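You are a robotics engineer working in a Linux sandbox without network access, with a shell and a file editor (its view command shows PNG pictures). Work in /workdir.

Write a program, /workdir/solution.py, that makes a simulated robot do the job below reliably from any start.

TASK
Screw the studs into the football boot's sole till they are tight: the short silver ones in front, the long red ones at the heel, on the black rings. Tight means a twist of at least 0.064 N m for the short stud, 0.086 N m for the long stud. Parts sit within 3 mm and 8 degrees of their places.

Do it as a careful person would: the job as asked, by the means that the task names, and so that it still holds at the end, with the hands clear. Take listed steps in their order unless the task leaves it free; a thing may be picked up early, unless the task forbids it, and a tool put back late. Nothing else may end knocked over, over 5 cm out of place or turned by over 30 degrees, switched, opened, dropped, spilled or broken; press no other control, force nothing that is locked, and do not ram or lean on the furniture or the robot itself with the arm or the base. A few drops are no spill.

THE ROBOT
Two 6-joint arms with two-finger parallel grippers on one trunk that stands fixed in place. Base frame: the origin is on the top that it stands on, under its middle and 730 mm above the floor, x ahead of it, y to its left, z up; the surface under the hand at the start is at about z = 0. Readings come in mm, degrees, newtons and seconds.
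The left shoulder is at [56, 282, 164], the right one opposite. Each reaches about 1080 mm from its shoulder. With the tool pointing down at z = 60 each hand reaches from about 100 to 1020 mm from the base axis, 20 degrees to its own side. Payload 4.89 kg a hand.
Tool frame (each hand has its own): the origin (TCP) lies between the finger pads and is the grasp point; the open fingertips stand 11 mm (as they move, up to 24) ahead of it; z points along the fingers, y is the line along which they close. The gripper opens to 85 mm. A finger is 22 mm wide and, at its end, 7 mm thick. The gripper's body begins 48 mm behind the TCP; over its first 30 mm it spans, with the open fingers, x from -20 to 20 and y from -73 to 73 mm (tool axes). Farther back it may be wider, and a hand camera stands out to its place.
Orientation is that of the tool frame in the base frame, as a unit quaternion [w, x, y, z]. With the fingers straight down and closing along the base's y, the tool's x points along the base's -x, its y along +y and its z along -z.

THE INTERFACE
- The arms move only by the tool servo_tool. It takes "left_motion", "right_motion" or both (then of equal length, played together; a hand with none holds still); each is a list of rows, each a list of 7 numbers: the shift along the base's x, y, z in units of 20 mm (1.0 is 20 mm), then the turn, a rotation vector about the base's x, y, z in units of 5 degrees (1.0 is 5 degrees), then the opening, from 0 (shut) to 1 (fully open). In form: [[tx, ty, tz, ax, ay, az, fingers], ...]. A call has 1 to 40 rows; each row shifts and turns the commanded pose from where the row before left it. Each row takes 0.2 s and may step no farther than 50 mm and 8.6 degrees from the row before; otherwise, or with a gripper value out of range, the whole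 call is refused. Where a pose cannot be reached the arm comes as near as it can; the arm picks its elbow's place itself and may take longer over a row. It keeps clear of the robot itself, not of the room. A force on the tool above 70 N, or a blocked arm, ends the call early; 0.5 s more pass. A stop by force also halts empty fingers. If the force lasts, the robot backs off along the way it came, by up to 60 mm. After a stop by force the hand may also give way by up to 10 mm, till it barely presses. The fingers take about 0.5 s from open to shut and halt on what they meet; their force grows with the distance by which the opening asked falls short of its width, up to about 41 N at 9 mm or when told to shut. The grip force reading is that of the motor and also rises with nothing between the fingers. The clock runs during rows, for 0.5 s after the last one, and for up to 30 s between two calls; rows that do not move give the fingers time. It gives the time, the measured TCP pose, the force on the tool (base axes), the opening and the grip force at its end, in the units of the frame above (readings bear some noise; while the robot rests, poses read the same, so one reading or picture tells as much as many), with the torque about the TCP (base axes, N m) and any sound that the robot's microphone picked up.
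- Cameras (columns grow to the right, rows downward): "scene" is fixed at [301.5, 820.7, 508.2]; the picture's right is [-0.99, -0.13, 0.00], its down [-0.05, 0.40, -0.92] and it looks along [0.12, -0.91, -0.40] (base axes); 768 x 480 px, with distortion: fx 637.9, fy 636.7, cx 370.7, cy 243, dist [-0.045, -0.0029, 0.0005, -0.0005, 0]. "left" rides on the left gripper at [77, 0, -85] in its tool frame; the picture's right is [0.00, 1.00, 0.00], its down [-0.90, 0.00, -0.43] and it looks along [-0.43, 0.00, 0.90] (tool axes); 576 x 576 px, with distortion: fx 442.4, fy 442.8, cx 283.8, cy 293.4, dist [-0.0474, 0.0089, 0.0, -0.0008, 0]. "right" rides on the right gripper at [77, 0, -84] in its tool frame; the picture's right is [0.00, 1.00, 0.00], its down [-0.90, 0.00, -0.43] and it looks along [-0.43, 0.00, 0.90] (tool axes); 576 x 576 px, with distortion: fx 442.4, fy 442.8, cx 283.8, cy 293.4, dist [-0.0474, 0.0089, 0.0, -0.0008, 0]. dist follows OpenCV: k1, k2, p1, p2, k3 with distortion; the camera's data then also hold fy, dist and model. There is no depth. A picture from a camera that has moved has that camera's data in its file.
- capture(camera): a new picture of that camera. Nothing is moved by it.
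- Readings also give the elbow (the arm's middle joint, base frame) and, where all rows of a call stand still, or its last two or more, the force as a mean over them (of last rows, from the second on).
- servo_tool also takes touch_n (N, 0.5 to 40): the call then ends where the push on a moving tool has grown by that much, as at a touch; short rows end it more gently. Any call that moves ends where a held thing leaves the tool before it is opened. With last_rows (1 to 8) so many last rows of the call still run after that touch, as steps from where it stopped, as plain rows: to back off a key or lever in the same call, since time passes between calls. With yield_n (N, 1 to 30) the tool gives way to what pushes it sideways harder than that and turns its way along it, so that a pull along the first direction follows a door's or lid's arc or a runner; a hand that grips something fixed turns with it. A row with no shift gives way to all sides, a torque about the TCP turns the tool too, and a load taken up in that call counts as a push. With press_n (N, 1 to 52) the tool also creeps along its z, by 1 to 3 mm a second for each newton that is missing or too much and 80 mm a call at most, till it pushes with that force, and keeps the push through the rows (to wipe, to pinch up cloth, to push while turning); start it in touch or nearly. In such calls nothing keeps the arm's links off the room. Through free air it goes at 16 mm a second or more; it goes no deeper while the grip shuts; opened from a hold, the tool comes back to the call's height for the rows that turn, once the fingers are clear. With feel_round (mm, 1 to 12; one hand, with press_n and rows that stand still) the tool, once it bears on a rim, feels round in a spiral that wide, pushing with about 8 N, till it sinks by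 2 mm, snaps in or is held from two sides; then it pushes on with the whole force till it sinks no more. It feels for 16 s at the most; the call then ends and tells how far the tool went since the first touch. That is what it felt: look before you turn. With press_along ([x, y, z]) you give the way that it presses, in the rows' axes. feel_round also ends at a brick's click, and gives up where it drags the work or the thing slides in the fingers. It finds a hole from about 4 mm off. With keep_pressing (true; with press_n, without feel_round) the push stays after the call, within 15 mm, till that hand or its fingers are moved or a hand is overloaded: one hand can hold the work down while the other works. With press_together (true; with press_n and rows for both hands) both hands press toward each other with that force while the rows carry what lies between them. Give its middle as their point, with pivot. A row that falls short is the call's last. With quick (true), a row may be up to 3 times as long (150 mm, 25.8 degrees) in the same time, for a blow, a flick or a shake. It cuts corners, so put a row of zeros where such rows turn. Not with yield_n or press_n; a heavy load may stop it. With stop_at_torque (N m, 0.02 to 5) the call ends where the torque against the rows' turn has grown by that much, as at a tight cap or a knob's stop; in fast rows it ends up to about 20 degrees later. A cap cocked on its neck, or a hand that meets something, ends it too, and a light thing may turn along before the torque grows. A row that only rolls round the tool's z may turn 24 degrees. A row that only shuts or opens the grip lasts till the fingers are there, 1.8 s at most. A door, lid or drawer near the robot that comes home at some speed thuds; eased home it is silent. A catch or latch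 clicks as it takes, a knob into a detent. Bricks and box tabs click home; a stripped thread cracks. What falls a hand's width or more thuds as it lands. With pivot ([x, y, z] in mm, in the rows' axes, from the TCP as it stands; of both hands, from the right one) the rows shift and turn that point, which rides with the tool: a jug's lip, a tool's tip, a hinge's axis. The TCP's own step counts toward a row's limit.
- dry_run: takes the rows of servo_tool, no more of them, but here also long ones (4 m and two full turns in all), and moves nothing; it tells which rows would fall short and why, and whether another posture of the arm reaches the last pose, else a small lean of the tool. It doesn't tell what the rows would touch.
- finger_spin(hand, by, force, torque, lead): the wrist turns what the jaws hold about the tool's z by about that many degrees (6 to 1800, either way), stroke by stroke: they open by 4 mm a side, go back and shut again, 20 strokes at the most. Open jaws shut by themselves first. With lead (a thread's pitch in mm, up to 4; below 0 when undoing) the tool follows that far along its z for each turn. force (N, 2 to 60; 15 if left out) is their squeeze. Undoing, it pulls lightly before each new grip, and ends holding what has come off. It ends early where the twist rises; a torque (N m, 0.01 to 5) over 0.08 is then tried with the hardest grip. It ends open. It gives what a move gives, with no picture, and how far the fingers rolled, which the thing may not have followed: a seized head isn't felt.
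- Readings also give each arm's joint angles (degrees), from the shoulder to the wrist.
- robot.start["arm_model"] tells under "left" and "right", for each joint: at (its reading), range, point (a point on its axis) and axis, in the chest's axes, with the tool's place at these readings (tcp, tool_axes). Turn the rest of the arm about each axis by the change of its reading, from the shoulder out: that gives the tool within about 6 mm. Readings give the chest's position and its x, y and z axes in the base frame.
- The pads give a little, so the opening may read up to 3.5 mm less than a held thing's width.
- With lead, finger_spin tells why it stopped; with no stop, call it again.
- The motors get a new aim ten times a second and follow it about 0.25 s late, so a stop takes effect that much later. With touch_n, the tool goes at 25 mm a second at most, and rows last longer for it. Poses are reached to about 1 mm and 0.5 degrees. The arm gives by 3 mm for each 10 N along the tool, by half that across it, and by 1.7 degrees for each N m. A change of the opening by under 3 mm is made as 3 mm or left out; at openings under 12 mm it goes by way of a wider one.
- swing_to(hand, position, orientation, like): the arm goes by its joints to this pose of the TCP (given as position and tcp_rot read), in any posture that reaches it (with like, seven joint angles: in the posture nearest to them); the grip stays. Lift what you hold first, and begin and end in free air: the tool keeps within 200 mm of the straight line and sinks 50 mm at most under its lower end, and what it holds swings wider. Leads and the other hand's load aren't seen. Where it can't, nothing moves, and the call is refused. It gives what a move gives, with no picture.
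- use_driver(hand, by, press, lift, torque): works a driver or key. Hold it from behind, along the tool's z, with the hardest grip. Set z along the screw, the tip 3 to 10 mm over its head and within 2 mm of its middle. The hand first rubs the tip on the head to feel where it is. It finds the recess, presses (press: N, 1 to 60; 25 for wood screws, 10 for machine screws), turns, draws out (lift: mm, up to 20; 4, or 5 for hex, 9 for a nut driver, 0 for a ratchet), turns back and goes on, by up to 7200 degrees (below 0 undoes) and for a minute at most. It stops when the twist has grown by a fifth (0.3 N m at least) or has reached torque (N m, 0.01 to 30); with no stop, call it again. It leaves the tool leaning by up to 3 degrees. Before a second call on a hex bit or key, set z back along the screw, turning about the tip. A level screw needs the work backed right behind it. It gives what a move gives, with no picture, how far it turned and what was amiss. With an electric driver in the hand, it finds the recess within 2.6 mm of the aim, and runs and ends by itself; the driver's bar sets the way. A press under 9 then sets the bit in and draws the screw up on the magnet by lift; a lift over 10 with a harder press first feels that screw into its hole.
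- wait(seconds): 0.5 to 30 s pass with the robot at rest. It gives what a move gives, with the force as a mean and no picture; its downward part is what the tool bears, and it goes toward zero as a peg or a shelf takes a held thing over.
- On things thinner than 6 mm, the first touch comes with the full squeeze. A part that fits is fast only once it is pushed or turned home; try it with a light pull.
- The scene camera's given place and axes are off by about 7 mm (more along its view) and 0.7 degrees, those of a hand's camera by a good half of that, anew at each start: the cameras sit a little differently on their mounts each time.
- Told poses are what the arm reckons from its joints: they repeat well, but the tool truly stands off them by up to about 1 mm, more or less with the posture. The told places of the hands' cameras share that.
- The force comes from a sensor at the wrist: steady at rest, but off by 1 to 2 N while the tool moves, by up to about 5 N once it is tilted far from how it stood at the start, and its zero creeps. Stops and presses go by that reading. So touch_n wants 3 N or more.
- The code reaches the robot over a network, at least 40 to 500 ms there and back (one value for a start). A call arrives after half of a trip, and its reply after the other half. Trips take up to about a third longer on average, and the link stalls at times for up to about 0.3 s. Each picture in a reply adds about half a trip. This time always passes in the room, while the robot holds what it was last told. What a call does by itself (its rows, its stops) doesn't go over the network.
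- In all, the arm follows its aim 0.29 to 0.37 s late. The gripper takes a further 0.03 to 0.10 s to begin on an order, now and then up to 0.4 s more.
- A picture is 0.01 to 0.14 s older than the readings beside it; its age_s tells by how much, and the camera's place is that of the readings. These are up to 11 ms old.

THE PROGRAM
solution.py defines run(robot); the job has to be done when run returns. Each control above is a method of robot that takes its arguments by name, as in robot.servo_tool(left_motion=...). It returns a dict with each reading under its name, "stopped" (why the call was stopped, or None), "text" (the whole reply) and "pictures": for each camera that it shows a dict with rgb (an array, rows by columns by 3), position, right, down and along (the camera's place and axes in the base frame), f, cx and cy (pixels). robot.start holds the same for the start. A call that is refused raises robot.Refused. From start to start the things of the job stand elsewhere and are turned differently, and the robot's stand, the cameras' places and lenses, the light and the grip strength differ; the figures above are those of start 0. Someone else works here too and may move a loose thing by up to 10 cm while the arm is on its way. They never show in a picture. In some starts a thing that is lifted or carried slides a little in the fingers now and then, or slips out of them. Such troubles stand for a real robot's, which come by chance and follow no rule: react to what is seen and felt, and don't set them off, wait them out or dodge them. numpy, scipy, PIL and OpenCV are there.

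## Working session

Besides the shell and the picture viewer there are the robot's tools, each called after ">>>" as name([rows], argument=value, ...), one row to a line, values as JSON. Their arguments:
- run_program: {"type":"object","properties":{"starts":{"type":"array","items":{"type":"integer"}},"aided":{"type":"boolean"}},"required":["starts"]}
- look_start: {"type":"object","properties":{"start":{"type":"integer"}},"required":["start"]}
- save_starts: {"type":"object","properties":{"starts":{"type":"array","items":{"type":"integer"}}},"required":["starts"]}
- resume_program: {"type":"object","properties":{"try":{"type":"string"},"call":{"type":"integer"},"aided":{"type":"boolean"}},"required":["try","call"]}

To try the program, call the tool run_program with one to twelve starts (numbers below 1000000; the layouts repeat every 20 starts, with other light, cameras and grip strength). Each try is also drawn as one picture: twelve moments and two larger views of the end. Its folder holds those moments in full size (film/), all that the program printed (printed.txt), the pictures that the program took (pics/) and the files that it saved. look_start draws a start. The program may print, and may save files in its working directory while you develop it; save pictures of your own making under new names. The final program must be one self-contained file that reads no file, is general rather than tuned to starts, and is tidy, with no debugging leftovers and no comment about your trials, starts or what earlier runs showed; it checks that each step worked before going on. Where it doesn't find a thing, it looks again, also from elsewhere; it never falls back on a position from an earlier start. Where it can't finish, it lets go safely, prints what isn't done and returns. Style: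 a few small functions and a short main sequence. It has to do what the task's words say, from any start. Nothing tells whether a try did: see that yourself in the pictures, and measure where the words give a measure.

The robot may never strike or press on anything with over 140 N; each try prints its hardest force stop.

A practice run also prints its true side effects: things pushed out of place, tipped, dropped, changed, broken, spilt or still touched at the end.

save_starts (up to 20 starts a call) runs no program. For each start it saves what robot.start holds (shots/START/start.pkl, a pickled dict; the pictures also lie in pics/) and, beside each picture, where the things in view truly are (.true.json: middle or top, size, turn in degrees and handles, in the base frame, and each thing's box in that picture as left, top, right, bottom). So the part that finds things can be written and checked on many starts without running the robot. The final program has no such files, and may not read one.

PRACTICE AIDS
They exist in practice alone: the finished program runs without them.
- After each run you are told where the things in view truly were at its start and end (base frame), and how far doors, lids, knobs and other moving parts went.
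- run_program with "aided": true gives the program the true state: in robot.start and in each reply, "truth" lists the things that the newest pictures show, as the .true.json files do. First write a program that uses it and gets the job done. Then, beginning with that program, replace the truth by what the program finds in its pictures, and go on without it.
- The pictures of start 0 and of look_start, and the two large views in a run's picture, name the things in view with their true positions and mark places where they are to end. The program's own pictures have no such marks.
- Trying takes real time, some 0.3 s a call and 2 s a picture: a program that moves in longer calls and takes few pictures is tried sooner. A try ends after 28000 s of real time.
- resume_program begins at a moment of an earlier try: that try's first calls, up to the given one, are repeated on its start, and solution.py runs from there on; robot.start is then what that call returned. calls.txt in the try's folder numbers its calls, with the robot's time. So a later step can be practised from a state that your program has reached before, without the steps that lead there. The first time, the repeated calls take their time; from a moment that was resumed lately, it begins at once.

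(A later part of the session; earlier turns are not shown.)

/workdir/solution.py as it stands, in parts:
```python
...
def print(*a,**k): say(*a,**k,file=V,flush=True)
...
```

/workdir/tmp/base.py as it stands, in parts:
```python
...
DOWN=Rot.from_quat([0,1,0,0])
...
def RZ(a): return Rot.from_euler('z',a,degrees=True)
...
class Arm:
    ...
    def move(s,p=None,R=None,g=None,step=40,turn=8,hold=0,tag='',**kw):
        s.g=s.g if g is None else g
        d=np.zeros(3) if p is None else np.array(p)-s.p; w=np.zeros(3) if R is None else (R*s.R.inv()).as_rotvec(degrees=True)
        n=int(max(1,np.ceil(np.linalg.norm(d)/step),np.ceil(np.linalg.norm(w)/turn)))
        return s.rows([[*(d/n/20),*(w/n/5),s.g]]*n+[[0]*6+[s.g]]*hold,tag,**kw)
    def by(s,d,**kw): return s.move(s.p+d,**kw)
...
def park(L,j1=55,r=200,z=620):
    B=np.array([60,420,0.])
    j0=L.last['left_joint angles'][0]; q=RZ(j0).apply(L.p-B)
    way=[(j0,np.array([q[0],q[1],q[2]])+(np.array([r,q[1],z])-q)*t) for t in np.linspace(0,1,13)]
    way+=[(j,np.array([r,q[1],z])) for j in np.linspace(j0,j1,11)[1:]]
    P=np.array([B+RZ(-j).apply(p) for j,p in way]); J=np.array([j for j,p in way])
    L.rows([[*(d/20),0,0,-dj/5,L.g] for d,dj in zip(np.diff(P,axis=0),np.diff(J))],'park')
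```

>>> run_program(starts=[21,27,28,33,35], aided=true)

```text
start 21: the program ran to its end; ended at 274 s after 156 calls; force stops 0; side effects: none; picture: runs/014_start21/film.png
truly, at the start (base frame, mm): boot cradle middle [294.0, 213.0, 58.0], turned -33.0 degrees; spacer ring middle [280.0, -165.0, 26.0], turned -86.0 degrees; spacer ring middle [328.0, -162.0, 26.0], turned -86.0 degrees; short stud middle [271.0, -36.0, 20.0], turned -86.0 degrees; short stud middle [319.0, -32.0, 20.0], turned -86.0 degrees; short stud middle [274.0, -80.0, 20.0], turned -86.0 degrees; short stud middle [322.0, -76.0, 20.0], turned -86.0 degrees; long stud middle [277.0, -124.0, 22.0], turned -86.0 degrees; long stud middle [325.0, -120.0, 22.0], turned -86.0 degrees; boot stud leaflet middle [596.0, 71.0, 133.0], turned -93.0 degrees; pink t-shirt middle [649.0, 463.0, 46.0], its own corners (two of the hem, then the upper outer ends) [[747.0, 421.0, 2.0], [715.0, 440.0, 2.0], [746.0, 503.0, 31.0], [744.0, 489.0, 4.0]], the middle of its top edge [590.0, 485.0, 79.0], 12% lying open; stud block middle [299.0, -98.0, 14.0], turned -86.0 degrees
truly, at the end (base frame, mm): boot cradle middle [295.0, 211.0, 58.0], turned -33.0 degrees; spacer ring middle [280.0, -165.0, 26.0], turned -86.0 degrees; spacer ring middle [328.0, -162.0, 26.0], turned -86.0 degrees; short stud middle [372.0, 190.0, 120.0], turned 157.0 degrees; short stud middle [329.0, 224.0, 120.0], turned 161.0 degrees; short stud middle [298.0, 175.0, 120.0], turned 162.0 degrees; short stud middle [341.0, 143.0, 120.0], turned 157.0 degrees; long stud middle [277.0, -124.0, 22.0], turned -86.0 degrees; long stud middle [325.0, -120.0, 22.0], turned -86.0 degrees; boot stud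 leaflet middle [596.0, 71.0, 133.0], turned -93.0 degrees; stud block middle [299.0, -98.0, 14.0], turned -86.0 degrees
d=0 err -0.1 0.2 slid 0.3 F [-0.3 -0.8  4.8] 143.7/2.4/-0 143.6/0.1/-6 -> 120.0 0
d=1.0 err 0.1 0.4 slid -0.4 F [-1.7  3.7  5.1] 143.9/2.1/-1 143.5/0.0/-4 -> 120.0 0
d=1.8 err -0.3 0.8 slid -0.3 F [-2.  -0.9  6.4] 143.9/1.0/0 143.8/0.0/-6 -> 120.0 0
d=2.8 err -0.1 0.5 slid -0.1 F [-0.9  0.3  4.7] FEEL [ -1.3   -0.83 -10.3 ] stopped in row 3 (right hand): it sank and bears again, or is held from two sides; the commanded pose is now the measured one 142.7/3.8/-0 142.3/0.0/-6 -> 120.0 0

start 27: the program ran to its end; ended at 286 s after 156 calls; force stops 0; side effects: none; picture: runs/014_start27/film.png
truly, at the start (base frame, mm): boot cradle middle [242.0, 233.0, 58.0], turned -149.0 degrees; spacer ring middle [259.0, -162.0, 26.0], turned -91.0 degrees; spacer ring middle [307.0, -163.0, 26.0], turned -91.0 degrees; short stud middle [261.0, -32.0, 20.0], turned -91.0 degrees; short stud middle [309.0, -33.0, 20.0], turned -91.0 degrees; short stud middle [260.0, -76.0, 20.0], turned -91.0 degrees; short stud middle [308.0, -77.0, 20.0], turned -91.0 degrees; long stud middle [260.0, -120.0, 22.0], turned -91.0 degrees; long stud middle [308.0, -121.0, 22.0], turned -91.0 degrees; boot stud leaflet middle [615.0, 63.0, 133.0], turned -83.0 degrees; pink t-shirt middle [649.0, 464.0, 46.0], its own corners (two of the hem, then the upper outer ends) [[747.0, 421.0, 2.0], [715.0, 440.0, 2.0], [745.0, 503.0, 31.0], [744.0, 490.0, 4.0]], the middle of its top edge [590.0, 485.0, 79.0], 12% lying open; stud block middle [284.0, -96.0, 14.0], turned -91.0 degrees
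truly, at the end (base frame, mm): boot cradle middle [243.0, 230.0, 58.0], turned -149.0 degrees; short stud middle [239.0, 194.0, 120.0], turned 167.0 degrees; short stud middle [209.0, 244.0, 120.0], turned 171.0 degrees; short stud middle [161.0, 219.0, 120.0], turned 174.0 degrees; stud block middle [284.0, -96.0, 14.0], turned -91.0 degrees
d=0 err -0.2 -0.0 slid 0.0 F [-3.1 -3.   5.8] 144.6/2.5/0 144.2/0.0/-6 -> 120.0 0
d=1.0 err 0.2 -0.2 slid -0.9 F [-0.7 -1.4  4.7] 144.2/2.1/-0 144.5/0.1/-6 -> 120.0 0
d=1.8 err -0.7 -0.3 slid -1.0 F [-1.5 -2.   5.1] 143.6/2.2/0 143.5/0.1/-4 -> 120.0 0
d=2.8 err 0.4 -0.3 slid 0.2 F [-1.1 -1.8  4.4] FEEL [ -2.84  -2.53 -10.5 ] stopped in row 3 (right hand): it sank and bears again, or is held from two sides; the commanded pose is now the measured one 142.5/4.1/-0 142.5/0.0/-5 -> 120.0 0

start 28: the program ran to its end; ended at 275 s after 156 calls; force stops 0; side effects: none; picture: runs/014_start28/film.png
truly, at the start (base frame, mm): boot cradle middle [314.0, 192.0, 58.0], turned 50.0 degrees; spacer ring middle [271.0, -216.0, 26.0], turned -90.0 degrees; spacer ring middle [319.0, -216.0, 26.0], turned -90.0 degrees; short stud middle [271.0, -86.0, 20.0], turned -90.0 degrees; short stud middle [319.0, -86.0, 20.0], turned -90.0 degrees; short stud middle [271.0, -130.0, 20.0], turned -90.0 degrees; short stud middle [319.0, -130.0, 20.0], turned -90.0 degrees; long stud middle [271.0, -174.0, 22.0], turned -90.0 degrees; long stud middle [319.0, -174.0, 22.0], turned -90.0 degrees; boot stud leaflet middle [627.0, -58.0, 133.0], turned -73.0 degrees; pink t-shirt middle [649.0, 413.0, 46.0], its own corners (two of the hem, then the upper outer ends) [[747.0, 371.0, 2.0], [715.0, 390.0, 2.0], [746.0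, 453.0, 31.0], [744.0, 439.0, 4.0]], the middle of its top edge [590.0, 435.0, 79.0], 12% lying open; stud block middle [295.0, -150.0, 14.0], turned -90.0 degrees
truly, at the end (base frame, mm): boot cradle middle [316.0, 192.0, 58.0], turned 52.0 degrees; spacer ring middle [271.0, -217.0, 26.0], turned -90.0 degrees; spacer ring middle [319.0, -217.0, 26.0], turned -90.0 degrees; short stud middle [344.0, 266.0, 120.0], turned 163.0 degrees; short stud middle [307.0, 227.0, 120.0], turned 164.0 degrees; short stud middle [352.0, 191.0, 120.0], turned 160.0 degrees; short stud middle [388.0, 231.0, 120.0], turned 158.0 degrees; long stud middle [271.0, -175.0, 22.0], turned -90.0 degrees; long stud middle [319.0, -175.0, 22.0], turned -90.0 degrees; pink t-shirt middle [649.0, 413.0, 46.0], its own corners (two of the hem, then the upper outer ends) [[747.0, 371.0, 2.0], [715.0, 390.0, 2.0], [746.0, 453.0, 31.0], [744.0, 439.0, 4.0]], the middle of its top edge [590.0, 435.0, 79.0], 12% lying open; boot stud leaflet middle [627.0, -58.0, 133.0], turned -73.0 degrees; stud block middle [295.0, -151.0, 14.0], turned -90.0 degrees
d=0 err 0.8 -0.9 slid 0.1 F [-1.  -0.4  4.6] 144.2/2.2/-1 144.0/0.0/-5 -> 120.0 0
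d=1.0 err -0.2 0.9 slid 0.2 F [-0.5 -0.9  4.5] 144.3/2.3/-0 144.3/0.0/-4 -> 120.0 0
d=1.8 err 0.1 0.4 slid -1.2 F [-3.4  1.6  6.3] 144.6/0.0/-2 144.5/0.0/-5 -> 120.0 0
d=2.8 err 0.1 0.2 slid 0.4 F [-0.4 -0.4  4.4] FEEL [-2.71  1.23 -9.8 ] stopped in row 3 (right hand): it sank and bears again, or is held from two sides; the commanded pose is now the measured one 143.2/4.0/-0 143.1/0.0/-6 -> 120.0 0

start 33: the program ran to its end; ended at 230 s after 154 calls; force stops 0; side effects: none; picture: runs/014_start33/film.png
truly, at the start (base frame, mm): boot cradle middle [409.0, 211.0, 58.0], turned 73.0 degrees; spacer ring middle [321.0, -166.0, 26.0], turned -90.0 degrees; spacer ring middle [369.0, -166.0, 26.0], turned -90.0 degrees; short stud middle [321.0, -36.0, 20.0], turned -90.0 degrees; short stud middle [369.0, -36.0, 20.0], turned -90.0 degrees; short stud middle [321.0, -80.0, 20.0], turned -90.0 degrees; short stud middle [369.0, -80.0, 20.0], turned -90.0 degrees; long stud middle [321.0, -124.0, 22.0], turned -90.0 degrees; long stud middle [369.0, -124.0, 22.0], turned -90.0 degrees; boot stud leaflet middle [695.0, 34.0, 133.0], turned -98.0 degrees; stud block middle [345.0, -100.0, 14.0], turned -90.0 degrees; pink t-shirt middle [699.0, 464.0, 46.0], its own corners (two of the hem, then the upper outer ends) [[797.0, 421.0, 2.0], [765.0, 440.0, 2.0], [795.0, 503.0, 31.0], [794.0, 490.0, 4.0]], the middle of its top edge [640.0, 485.0, 79.0], 12% lying open
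truly, at the end (base frame, mm): boot cradle middle [411.0, 211.0, 58.0], turned 74.0 degrees; spacer ring middle [321.0, -166.0, 26.0], turned -90.0 degrees; spacer ring middle [369.0, -166.0, 26.0], turned -90.0 degrees; short stud middle [445.0, 224.0, 120.0], turned 155.0 degrees; short stud middle [389.0, 240.0, 120.0], turned 159.0 degrees; short stud middle [408.0, 291.0, 120.0], turned 160.0 degrees; short stud middle [462.0, 276.0, 120.0], turned 156.0 degrees; long stud middle [321.0, -124.0, 22.0], turned -90.0 degrees; long stud middle [369.0, -125.0, 22.0], turned -90.0 degrees; pink t-shirt middle [699.0, 464.0, 46.0], its own corners (two of the hem, then the upper outer ends) [[797.0, 421.0, 2.0], [765.0, 440.0, 2.0], [795.0, 503.0, 31.0], [794.0, 490.0, 4.0]], the middle of its top edge [640.0, 485.0, 79.0], 12% lying open; boot stud leaflet middle [695.0, 34.0, 133.0], turned -98.0 degrees; stud block middle [345.0, -101.0, 14.0], turned -90.0 degrees
d=0 err 0.0 -0.4 slid -0.3 F [-0.4 -0.5  5.3] 144.3/2.4/-1 143.9/0.1/-4 -> 120.0 0
d=1.0 err -0.2 -0.1 slid -0.1 F [-0.6 -0.9  4.5] 143.2/2.1/0 143.0/0.1/-8 -> 120.0 0
d=1.8 err 0.3 -0.1 slid -1.7 F [-2.7  1.   2.4] 143.2/0.1/-5 -> 120.0 0
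d=2.8 err -0.2 0.6 slid -0.1 F [-0.9 -0.4  4.9] FEEL [ -0.76   1.55 -10.6 ] stopped in row 3 (right hand): it sank and bears again, or is held from two sides; the commanded pose is now the measured one 142.4/4.1/-0 142.2/0.1/-4 -> 120.0 0

start 35: the program ran to its end; ended at 270 s after 156 calls; force stops 0; side effects: none; picture: runs/014_start35/film.png
truly, at the start (base frame, mm): boot cradle middle [256.0, 76.0, 58.0], turned -3.0 degrees; spacer ring middle [221.0, -216.0, 26.0], turned -90.0 degrees; spacer ring middle [269.0, -216.0, 26.0], turned -90.0 degrees; short stud middle [221.0, -86.0, 20.0], turned -90.0 degrees; short stud middle [269.0, -86.0, 20.0], turned -90.0 degrees; short stud middle [221.0, -130.0, 20.0], turned -90.0 degrees; short stud middle [269.0, -130.0, 20.0], turned -90.0 degrees; long stud middle [221.0, -174.0, 22.0], turned -90.0 degrees; long stud middle [269.0, -174.0, 22.0], turned -90.0 degrees; boot stud leaflet middle [548.0, -35.0, 133.0], turned -101.0 degrees
truly, at the end (base frame, mm): boot cradle middle [257.0, 75.0, 58.0], turned -4.0 degrees; spacer ring middle [221.0, -216.0, 26.0], turned -90.0 degrees; spacer ring middle [269.0, -216.0, 26.0], turned -90.0 degrees; short stud middle [331.0, 38.0, 120.0], turned 151.0 degrees; short stud middle [281.0, 102.0, 120.0], turned 158.0 degrees; short stud middle [277.0, 44.0, 120.0], turned 155.0 degrees; short stud middle [335.0, 94.0, 120.0], turned 153.0 degrees; long stud middle [221.0, -174.0, 22.0], turned -90.0 degrees; long stud middle [269.0, -174.0, 22.0], turned -90.0 degrees; boot stud leaflet middle [548.0, -35.0, 133.0], turned -101.0 degrees; stud block middle [245.0, -150.0, 14.0], turned -90.0 degrees
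d=0 err -0.0 0.5 slid 0.1 F [-0.3 -1.1  5.1] 144.1/2.2/-1 144.2/0.1/-6 -> 120.0 0
d=1.0 err 0.2 -0.2 slid -0.7 F [-0.5 -0.9  4.7] 144.5/2.2/-1 144.3/0.1/-6 -> 120.0 0
d=1.8 err 0.7 -0.2 slid -0.5 F [-4.6 -1.3  4.8] 144.9/1.6/-2 144.5/0.1/-7 -> 120.0 0
d=2.8 err 0.3 -0.0 slid 0.5 F [-1.1  0.   4.7] FEEL [-0.95 -0.63 -9.2 ] stopped in row 3 (right hand): it sank and bears again, or is held from two sides; the commanded pose is now the measured one 143.8/4.0/-0 143.6/0.1/-7 -> 120.0 0
```

```bash
cd /workdir; python - <<'E'
from PIL import Image
import glob,pickle,numpy as np
ims=[Image.open(f'shots/{i}/pics/000_scene.png').convert('RGB').resize((384,240)) for i in range(20)]
W=Image.new('RGB',(384*4,240*5+288*2))
for k,i in enumerate(ims): W.paste(i,((k%4)*384,(k//4)*240))
k=0
for f in sorted(glob.glob('runs/012_*/log.pkl'))+sorted(glob.glob('runs/013_start3[12]/log.pkl')):
    L=pickle.load(open(f,'rb'))
    W.paste(Image.fromarray(np.array(L[0]['pic']['rgb'])).resize((288,288)),((k%5)*300,1200+(k//5)*288)); k+=1
W.save('tmp/a.png')
E
```

```text
(no output)
```

View /workdir/tmp/a.png

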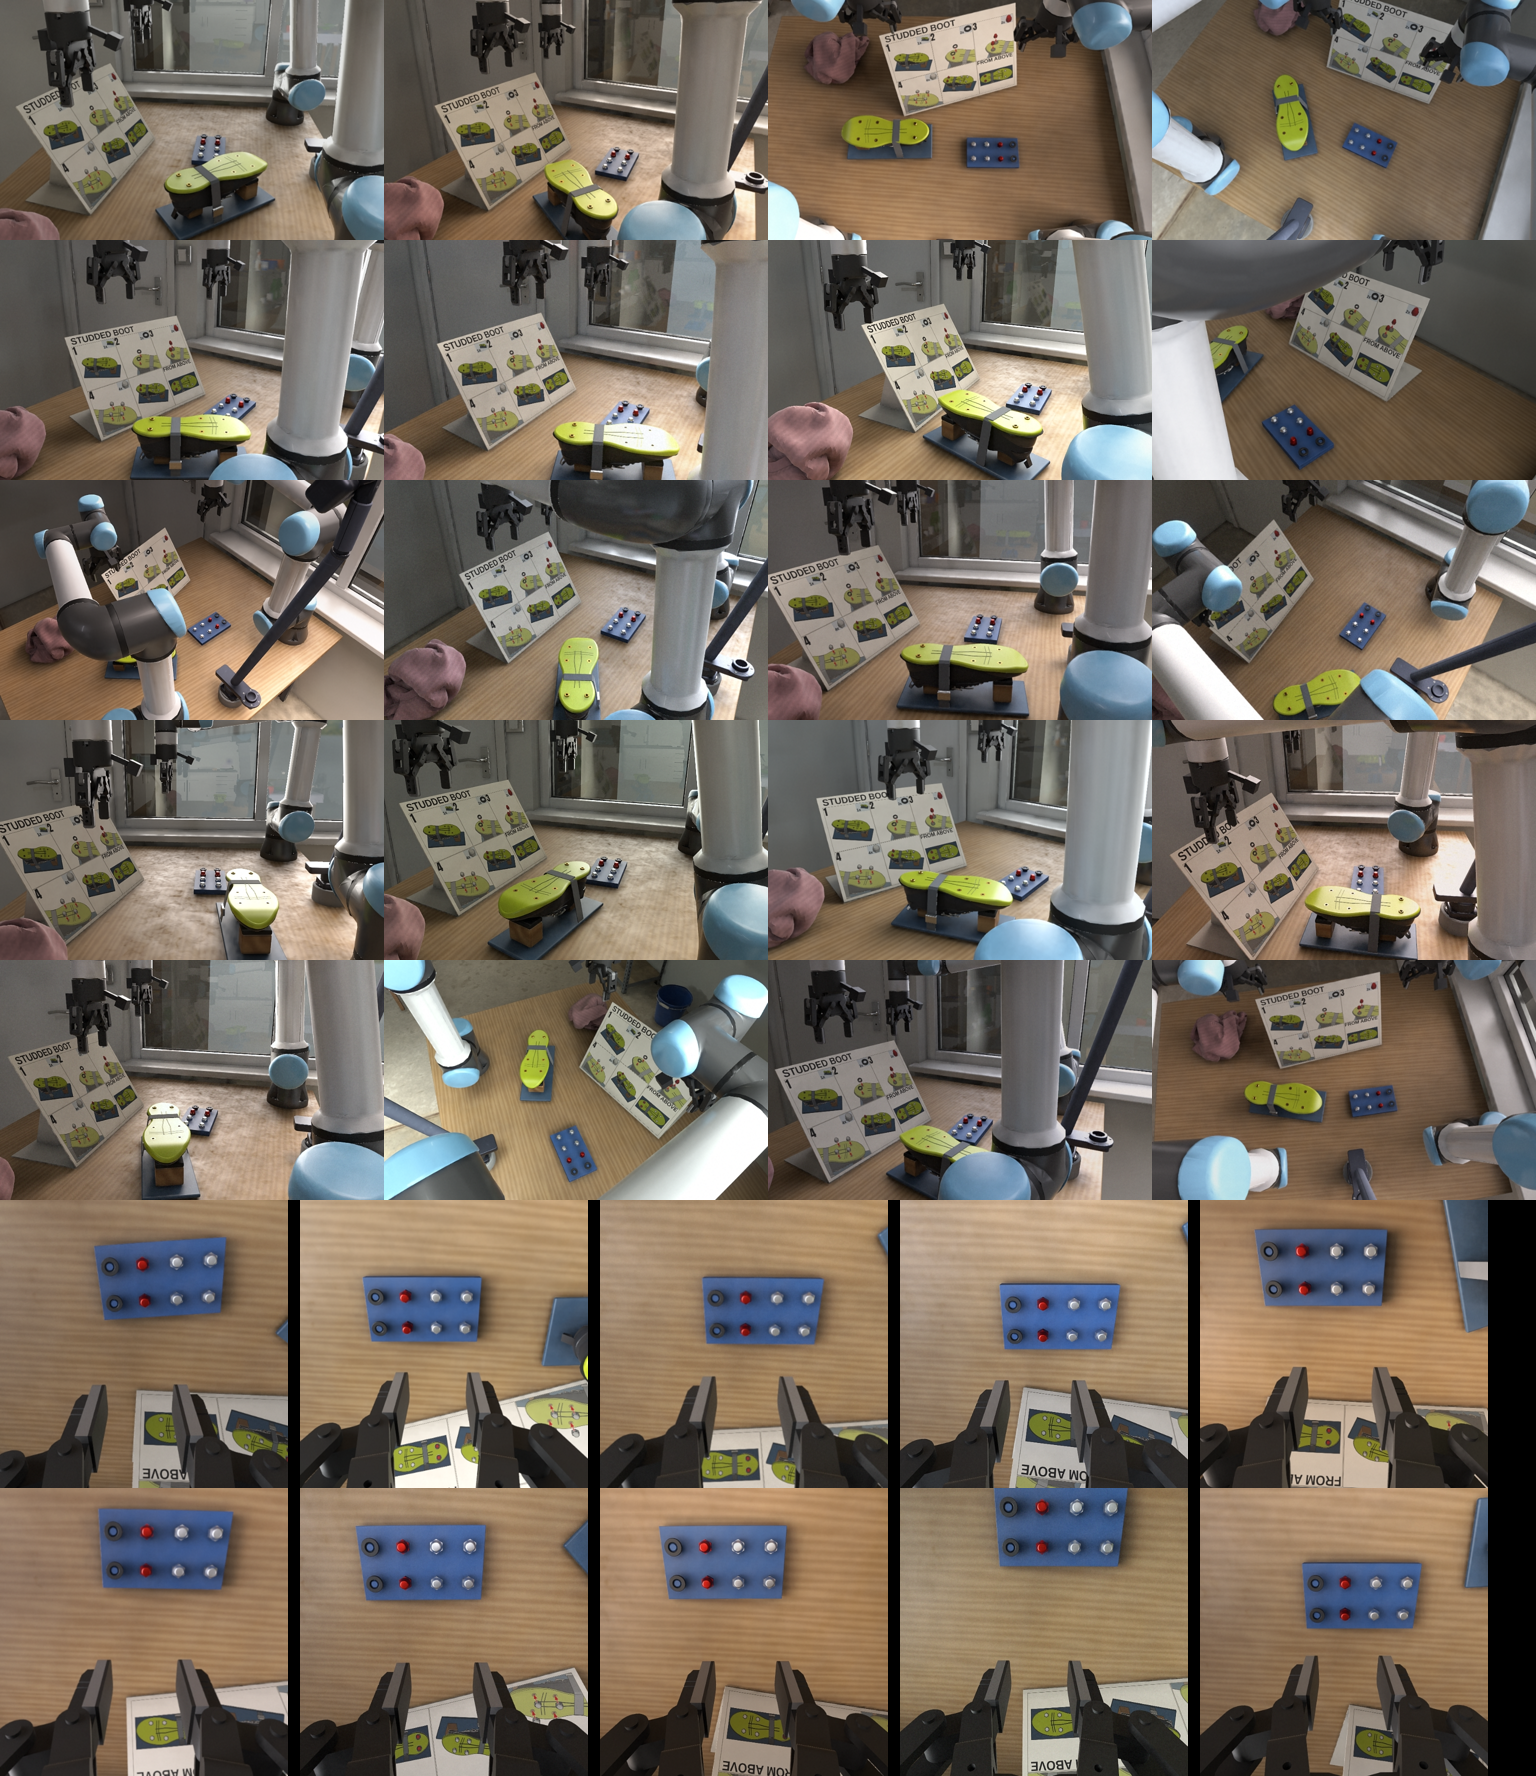

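```bash
cd /workdir; cat tmp/base.py > solution.py; cat >> solution.py <<'E'
LOG=[]
NAMES=('spacer ring','long stud','short stud')
def snap(A,tag,cam='right'):
    r=A.r.capture(camera=cam); T=r.get('truth') or []
    LOG.append(dict(tag=tag,pic=r['pictures'][cam],p=A.p,q=A.R.as_quat(),truth=T,op=A.last['right_opening']))
    return T
def run(robot):
    L,A=Arm(robot,'left'),Arm(robot,'right')
    try:
        park(L)
        b=[np.array(t['centre']) for t in robot.start['truth'] if t['name']=='boot cradle'][0]
        rng=np.random.default_rng(int(b[0]*7+b[1]))
        R=RZ(60)*DOWN
        A.move([330,-125,300],R,g=36/85,step=48)
        T=snap(A,'block')
        todo=[t for t in T if t['name'] in NAMES]
        todo.sort(key=lambda t:-t['centre'][1])
        for t in todo:
            p=np.array(t['centre']); w=22 if 'ring' in t['name'] else 16
            Rk=RZ(60+t['yaw']+90)*DOWN
            A.move([p[0],p[1],190],Rk,g=(w+14)/85,step=48)
            A.move([p[0],p[1],66],step=48)
            A.move([p[0],p[1],42.5],step=6,touch_n=4)
            A.move(g=0,hold=2)
            A.by([0,0,15],step=8); A.move([p[0],p[1],190],step=45)
            goal=np.r_[b[:2]+rng.uniform(-60,60,2),190]; d=goal-A.p; n=int(np.linalg.norm(d)/45)+1; k=rng.integers(0,n+2)
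            rows=[[*(d/n/20*(i<n)),0,0,0,(w+5)/85 if i>=k else 0] for i in range(n+3)]
            A.g=(w+5)/85; A.rows(rows)
        A.g=1
        seen={}
        for spot,yaw in(([300,-80],0),([b[0],b[1]-40],90),([b[0],b[1]+60],-70)):
            Rk=RZ(yaw)*DOWN; A.move([spot[0],spot[1],320],Rk,hold=2)
            for t in snap(A,'over'):
                if t['name'] in NAMES: seen[tuple(np.round(np.array(t['centre'])/3))]=t
        for t in seen.values():
            p=np.array(t['centre']); print(t['name'][:5],p,t['tilt'],end='; ')
            if p[2]<-5 or p[0]>520 or p[0]<130: continue
            A.move(np.r_[p[:2]+[77*np.cos(1.0),77*np.sin(1.0)],170],RZ(np.degrees(1.0))*DOWN,hold=2)
            snap(A,'top'); LOG[-1]['part']=t
    finally:
        pickle.dump(LOG,open('log.pkl','wb'))
E
cp solution.py tmp/probe3.py
```

```text
(no output)
```

>>> run_program(starts=[40,41,47,48,50,53], aided=true)

```text
start 40: the program ran to its end; ended at 147 s after 81 calls; force stops 0; side effects: none; picture: runs/015_start40/film.png
truly, at the start (base frame, mm): boot cradle middle [310.0, 177.0, 58.0], turned -142.0 degrees; spacer ring middle [321.0, -166.0, 26.0], turned -90.0 degrees; spacer ring middle [369.0, -166.0, 26.0], turned -90.0 degrees; short stud middle [321.0, -36.0, 20.0], turned -90.0 degrees; short stud middle [369.0, -36.0, 20.0], turned -90.0 degrees; short stud middle [321.0, -80.0, 20.0], turned -90.0 degrees; short stud middle [369.0, -80.0, 20.0], turned -90.0 degrees; long stud middle [321.0, -124.0, 22.0], turned -90.0 degrees; long stud middle [369.0, -124.0, 22.0], turned -90.0 degrees; boot stud leaflet middle [668.0, 29.0, 133.0], turned -99.0 degrees; pink t-shirt middle [699.0, 463.0, 46.0], its own corners (two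 of the hem, then the upper outer ends) [[797.0, 421.0, 2.0], [765.0, 439.0, 2.0], [796.0, 503.0, 31.0], [794.0, 489.0, 4.0]], the middle of its top edge [640.0, 485.0, 79.0], 12% lying open
truly, at the end (base frame, mm): boot cradle middle [310.0, 177.0, 58.0], turned -142.0 degrees; spacer ring middle [392.0, 88.0, 2.0], turned -90.0 degrees; short stud middle [308.0, 196.0, 121.0], turned -139.0 degrees; short stud middle [241.0, 251.0, 8.0], turned -5.0 degrees; short stud middle [389.0, 42.0, 8.0], turned 116.0 degrees; long stud middle [279.0, 147.0, 120.0], turned -122.0 degrees; stud block middle [345.0, -100.0, 14.0], turned -90.0 degrees; boot stud leaflet middle [668.0, 29.0, 133.0], turned -99.0 degrees
space [392.  88.   2.] 0; space [344.  24.   2.] 0; short [308. 196. 121.] 114; short [241. 251.   8.] 90; short [288.   6.   8.] 90; short [389.  42.   8.] 90; long  [301.  76.   8.] 90; long  [279. 147. 120.] 90;

start 41: the program ran to its end; ended at 118 s after 65 calls; force stops 0; side effects: none; picture: runs/015_start41/film.png
truly, at the start (base frame, mm): boot cradle middle [294.0, 213.0, 58.0], turned -33.0 degrees; spacer ring middle [280.0, -165.0, 26.0], turned -86.0 degrees; spacer ring middle [328.0, -162.0, 26.0], turned -86.0 degrees; short stud middle [271.0, -36.0, 20.0], turned -86.0 degrees; short stud middle [319.0, -32.0, 20.0], turned -86.0 degrees; short stud middle [274.0, -80.0, 20.0], turned -86.0 degrees; short stud middle [322.0, -76.0, 20.0], turned -86.0 degrees; long stud middle [277.0, -124.0, 22.0], turned -86.0 degrees; long stud middle [325.0, -120.0, 22.0], turned -86.0 degrees; pink t-shirt middle [649.0, 463.0, 46.0], its own corners (two of the hem, then the upper outer ends) [[747.0, 421.0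, 2.0], [715.0, 440.0, 2.0], [746.0, 503.0, 31.0], [744.0, 489.0, 4.0]], the middle of its top edge [590.0, 485.0, 79.0], 12% lying open; boot stud leaflet middle [596.0, 71.0, 133.0], turned -93.0 degrees; stud block middle [299.0, -98.0, 14.0], turned -86.0 degrees
truly, at the end (base frame, mm):

start 47: the program ran to its end; ended at 164 s after 81 calls; force stops 0; side effects: none; picture: runs/015_start47/film.png
truly, at the start (base frame, mm): boot cradle middle [242.0, 233.0, 58.0], turned -149.0 degrees; spacer ring middle [259.0, -162.0, 26.0], turned -91.0 degrees; spacer ring middle [307.0, -163.0, 26.0], turned -91.0 degrees; short stud middle [261.0, -32.0, 20.0], turned -91.0 degrees; short stud middle [309.0, -33.0, 20.0], turned -91.0 degrees; short stud middle [260.0, -76.0, 20.0], turned -91.0 degrees; short stud middle [308.0, -77.0, 20.0], turned -91.0 degrees; long stud middle [260.0, -120.0, 22.0], turned -91.0 degrees; long stud middle [308.0, -121.0, 22.0], turned -91.0 degrees; pink t-shirt middle [649.0, 463.0, 46.0], its own corners (two of the hem, then the upper outer ends) [[747.0, 421.0, 2.0], [715.0, 440.0, 2.0], [746.0, 503.0, 31.0], [744.0, 489.0, 4.0]], the middle of its top edge [590.0, 485.0, 79.0], 12% lying open; boot stud leaflet middle [615.0, 63.0, 133.0], turned -83.0 degrees; stud block middle [284.0, -96.0, 14.0], turned -91.0 degrees
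truly, at the end (base frame, mm): boot cradle middle [242.0, 233.0, 58.0], turned -149.0 degrees; spacer ring middle [220.0, 107.0, 2.0], turned 150.0 degrees; spacer ring middle [307.0, 26.0, 2.0], turned -91.0 degrees; short stud middle [246.0, 135.0, 10.0], turned 138.0 degrees; short stud middle [245.0, 227.0, 120.0], turned 79.0 degrees; short stud middle [223.0, 198.0, 120.0], turned -131.0 degrees; long stud middle [325.0, -230.0, 8.0], turned 119.0 degrees; long stud middle [264.0, 89.0, 12.0], turned 113.0 degrees; stud block middle [284.0, -96.0, 14.0], turned -91.0 degrees; boot stud leaflet middle [615.0, 63.0, 133.0], turned -83.0 degrees
space [220. 107.   2.] 180; space [307.  26.   2.] 0; short [246. 135.  10.] 180; short [245. 227. 120.] 90; short [290. 446.   8.] 90; short [223. 198. 120.] 90; long  [ 325. -230.    8.] 90; long  [264.  89.  12.] 180;

start 48: the program ran to its end; ended at 156 s after 81 calls; force stops 0; side effects: none; picture: runs/015_start48/film.png
truly, at the start (base frame, mm): boot cradle middle [314.0, 192.0, 58.0], turned 50.0 degrees; spacer ring middle [271.0, -216.0, 26.0], turned -90.0 degrees; spacer ring middle [319.0, -216.0, 26.0], turned -90.0 degrees; short stud middle [271.0, -86.0, 20.0], turned -90.0 degrees; short stud middle [319.0, -86.0, 20.0], turned -90.0 degrees; short stud middle [271.0, -130.0, 20.0], turned -90.0 degrees; short stud middle [319.0, -130.0, 20.0], turned -90.0 degrees; long stud middle [271.0, -174.0, 22.0], turned -90.0 degrees; long stud middle [319.0, -174.0, 22.0], turned -90.0 degrees; boot stud leaflet middle [627.0, -57.0, 133.0], turned -73.0 degrees; stud block middle [295.0, -150.0, 14.0], turned -90.0 degrees
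truly, at the end (base frame, mm): boot cradle middle [314.0, 192.0, 58.0], turned 50.0 degrees; spacer ring middle [350.0, 28.0, 2.0], turned -158.0 degrees; short stud middle [304.0, 151.0, 122.0], turned -90.0 degrees; short stud middle [265.0, 183.0, 122.0], turned -90.0 degrees; short stud middle [278.0, 35.0, 10.0], turned -89.0 degrees; short stud middle [341.0, 83.0, 8.0], turned -137.0 degrees; long stud middle [313.0, 172.0, 124.0], turned -90.0 degrees; pink t-shirt middle [649.0, 414.0, 46.0], its own corners (two of the hem, then the upper outer ends) [[747.0, 371.0, 2.0], [715.0, 390.0, 2.0], [745.0, 453.0, 31.0], [744.0, 440.0, 4.0]], the middle of its top edge [590.0, 435.0, 79.0], 12% lying open; boot stud leaflet middle [627.0, -57.0, 133.0], turned -73.0 degrees; stud block middle [295.0, -150.0, 14.0], turned -90.0 degrees
space [350.  28.   2.] 180; space [296.  67.   9.] 39; short [304. 151. 122.] 0; short [265. 183. 122.] 0; short [278.  35.  10.] 1; short [341.  83.   8.] 90; long  [311.  59.   8.] 105; long  [313. 172. 124.] 0;

start 50: the program ran to its end; ended at 159 s after 81 calls; force stops 0; side effects: none; picture: runs/015_start50/film.png
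truly, at the start (base frame, mm): boot cradle middle [293.0, 200.0, 58.0], turned -173.0 degrees; spacer ring middle [271.0, -216.0, 26.0], turned -90.0 degrees; spacer ring middle [319.0, -216.0, 26.0], turned -90.0 degrees; short stud middle [271.0, -86.0, 20.0], turned -90.0 degrees; short stud middle [319.0, -86.0, 20.0], turned -90.0 degrees; short stud middle [271.0, -130.0, 20.0], turned -90.0 degrees; short stud middle [319.0, -130.0, 20.0], turned -90.0 degrees; long stud middle [271.0, -174.0, 22.0], turned -90.0 degrees; long stud middle [319.0, -174.0, 22.0], turned -90.0 degrees; boot stud leaflet middle [655.0, 28.0, 133.0], turned -102.0 degrees; pink t-shirt middle [649.0, 413.0, 46.0], its own corners (two of the hem, then the upper outer ends) [[747.0, 371.0, 2.0], [715.0, 390.0, 2.0], [746.0, 453.0, 31.0], [744.0, 439.0, 4.0]], the middle of its top edge [590.0, 435.0, 79.0], 12% lying open; stud block middle [295.0, -150.0, 14.0], turned -90.0 degrees
truly, at the end (base frame, mm): boot cradle middle [293.0, 200.0, 58.0], turned -173.0 degrees; spacer ring middle [270.0, 146.0, 14.0], turned -90.0 degrees; spacer ring middle [229.0, 100.0, 2.0], turned -102.0 degrees; short stud middle [309.0, -24.0, 8.0], turned 133.0 degrees; short stud middle [281.0, 68.0, 8.0], turned 108.0 degrees; short stud middle [291.0, 0.0, 8.0], turned 119.0 degrees; short stud middle [410.0, -103.0, 8.0], turned 100.0 degrees; long stud middle [260.0, -30.0, 8.0], turned -175.0 degrees; stud block middle [295.0, -150.0, 14.0], turned -90.0 degrees; boot stud leaflet middle [655.0, 28.0, 133.0], turned -102.0 degrees
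space [270. 146.  14.] 0; space [229. 100.   2.] 0; short [309. -24.   8.] 90; short [281.  68.   8.] 90; short [291.   0.   8.] 90; short [ 410. -103.    8.] 90; long  [470. 439.   8.] 90; long  [260. -30.   8.] 105;

start 53: the program ran to its end; ended at 150 s after 75 calls; force stops 0; side effects: none; picture: runs/015_start53/film.png
truly, at the start (base frame, mm): boot cradle middle [409.0, 211.0, 58.0], turned 73.0 degrees; spacer ring middle [321.0, -166.0, 26.0], turned -90.0 degrees; spacer ring middle [369.0, -166.0, 26.0], turned -90.0 degrees; short stud middle [321.0, -36.0, 20.0], turned -90.0 degrees; short stud middle [369.0, -36.0, 20.0], turned -90.0 degrees; short stud middle [321.0, -80.0, 20.0], turned -90.0 degrees; short stud middle [369.0, -80.0, 20.0], turned -90.0 degrees; long stud middle [321.0, -124.0, 22.0], turned -90.0 degrees; long stud middle [369.0, -124.0, 22.0], turned -90.0 degrees; boot stud leaflet middle [695.0, 33.0, 133.0], turned -98.0 degrees; pink t-shirt middle [699.0, 463.0, 46.0], its own corners (two of the hem, then the upper outer ends) [[797.0, 421.0, 2.0], [765.0, 439.0, 2.0], [796.0, 503.0, 31.0], [794.0, 489.0, 4.0]], the middle of its top edge [640.0, 485.0, 79.0], 12% lying open
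truly, at the end (base frame, mm): boot cradle middle [409.0, 211.0, 58.0], turned 73.0 degrees; spacer ring middle [336.0, -33.0, 18.0], turned -90.0 degrees; short stud middle [409.0, 168.0, 120.0], turned -11.0 degrees; short stud middle [602.0, 212.0, 8.0], turned 165.0 degrees; short stud middle [386.0, 174.0, 122.0], turned -90.0 degrees; short stud middle [523.0, 162.0, 9.0], turned 16.0 degrees; long stud middle [534.0, 225.0, 8.0], turned -59.0 degrees; long stud middle [383.0, -103.0, 24.0], turned 176.0 degrees; stud block middle [345.0, -100.0, 14.0], turned -90.0 degrees; boot stud leaflet middle [695.0, 33.0, 133.0], turned -98.0 degrees
space [336. -33.  18.] 0; space [ 366. -217.    2.] 180; short [409. 168. 120.] 90; short [602. 212.   8.] 43; short [386. 174. 122.] 0; short [523. 162.   9.] 114; long  [534. 225.   8.] 105; long  [ 383. -103.   24.] 90;
```

```bash
cd /workdir; python - <<'E'
from PIL import Image, ImageDraw
import glob,pickle,numpy as np
tiles=[];over=[]
for f in sorted(glob.glob('runs/015_*/log.pkl')):
    L=pickle.load(open(f,'rb'))
    for l in L:
        P=l['pic']
        if l['tag']=='over': over.append(Image.fromarray(np.array(P['rgb'])))
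        if l['tag']!='top': continue
        c=np.array(l['part']['centre'])-P['position']
        u=P['cx']+P['f']*(c@P['right'])/(c@P['along']); v=P['cy']+P['f']*(c@P['down'])/(c@P['along'])
        h=int(32*P['f']/(c@P['along']))
        im=Image.fromarray(np.array(P['rgb'])).crop((int(u)-h,int(v)-h,int(u)+h,int(v)+h)).resize((210,210),Image.BICUBIC)
        ImageDraw.Draw(im).text((2,2),f"{f[-10:-8]} z{l['part']['centre'][2]:.0f} t{l['part']['tilt']}",fill=(255,255,0))
        tiles.append(im)
W=Image.new('RGB',(210*8,210*5+560))
for k,i in enumerate(tiles): W.paste(i,((k%8)*210,(k//8)*210))
for k,i in enumerate([over[0],over[7],over[10]]): W.paste(i.resize((560,560)),(k*560,1050))
W.save('tmp/a.png'); print(len(tiles),len(over))
E
```

```text
37 18
```

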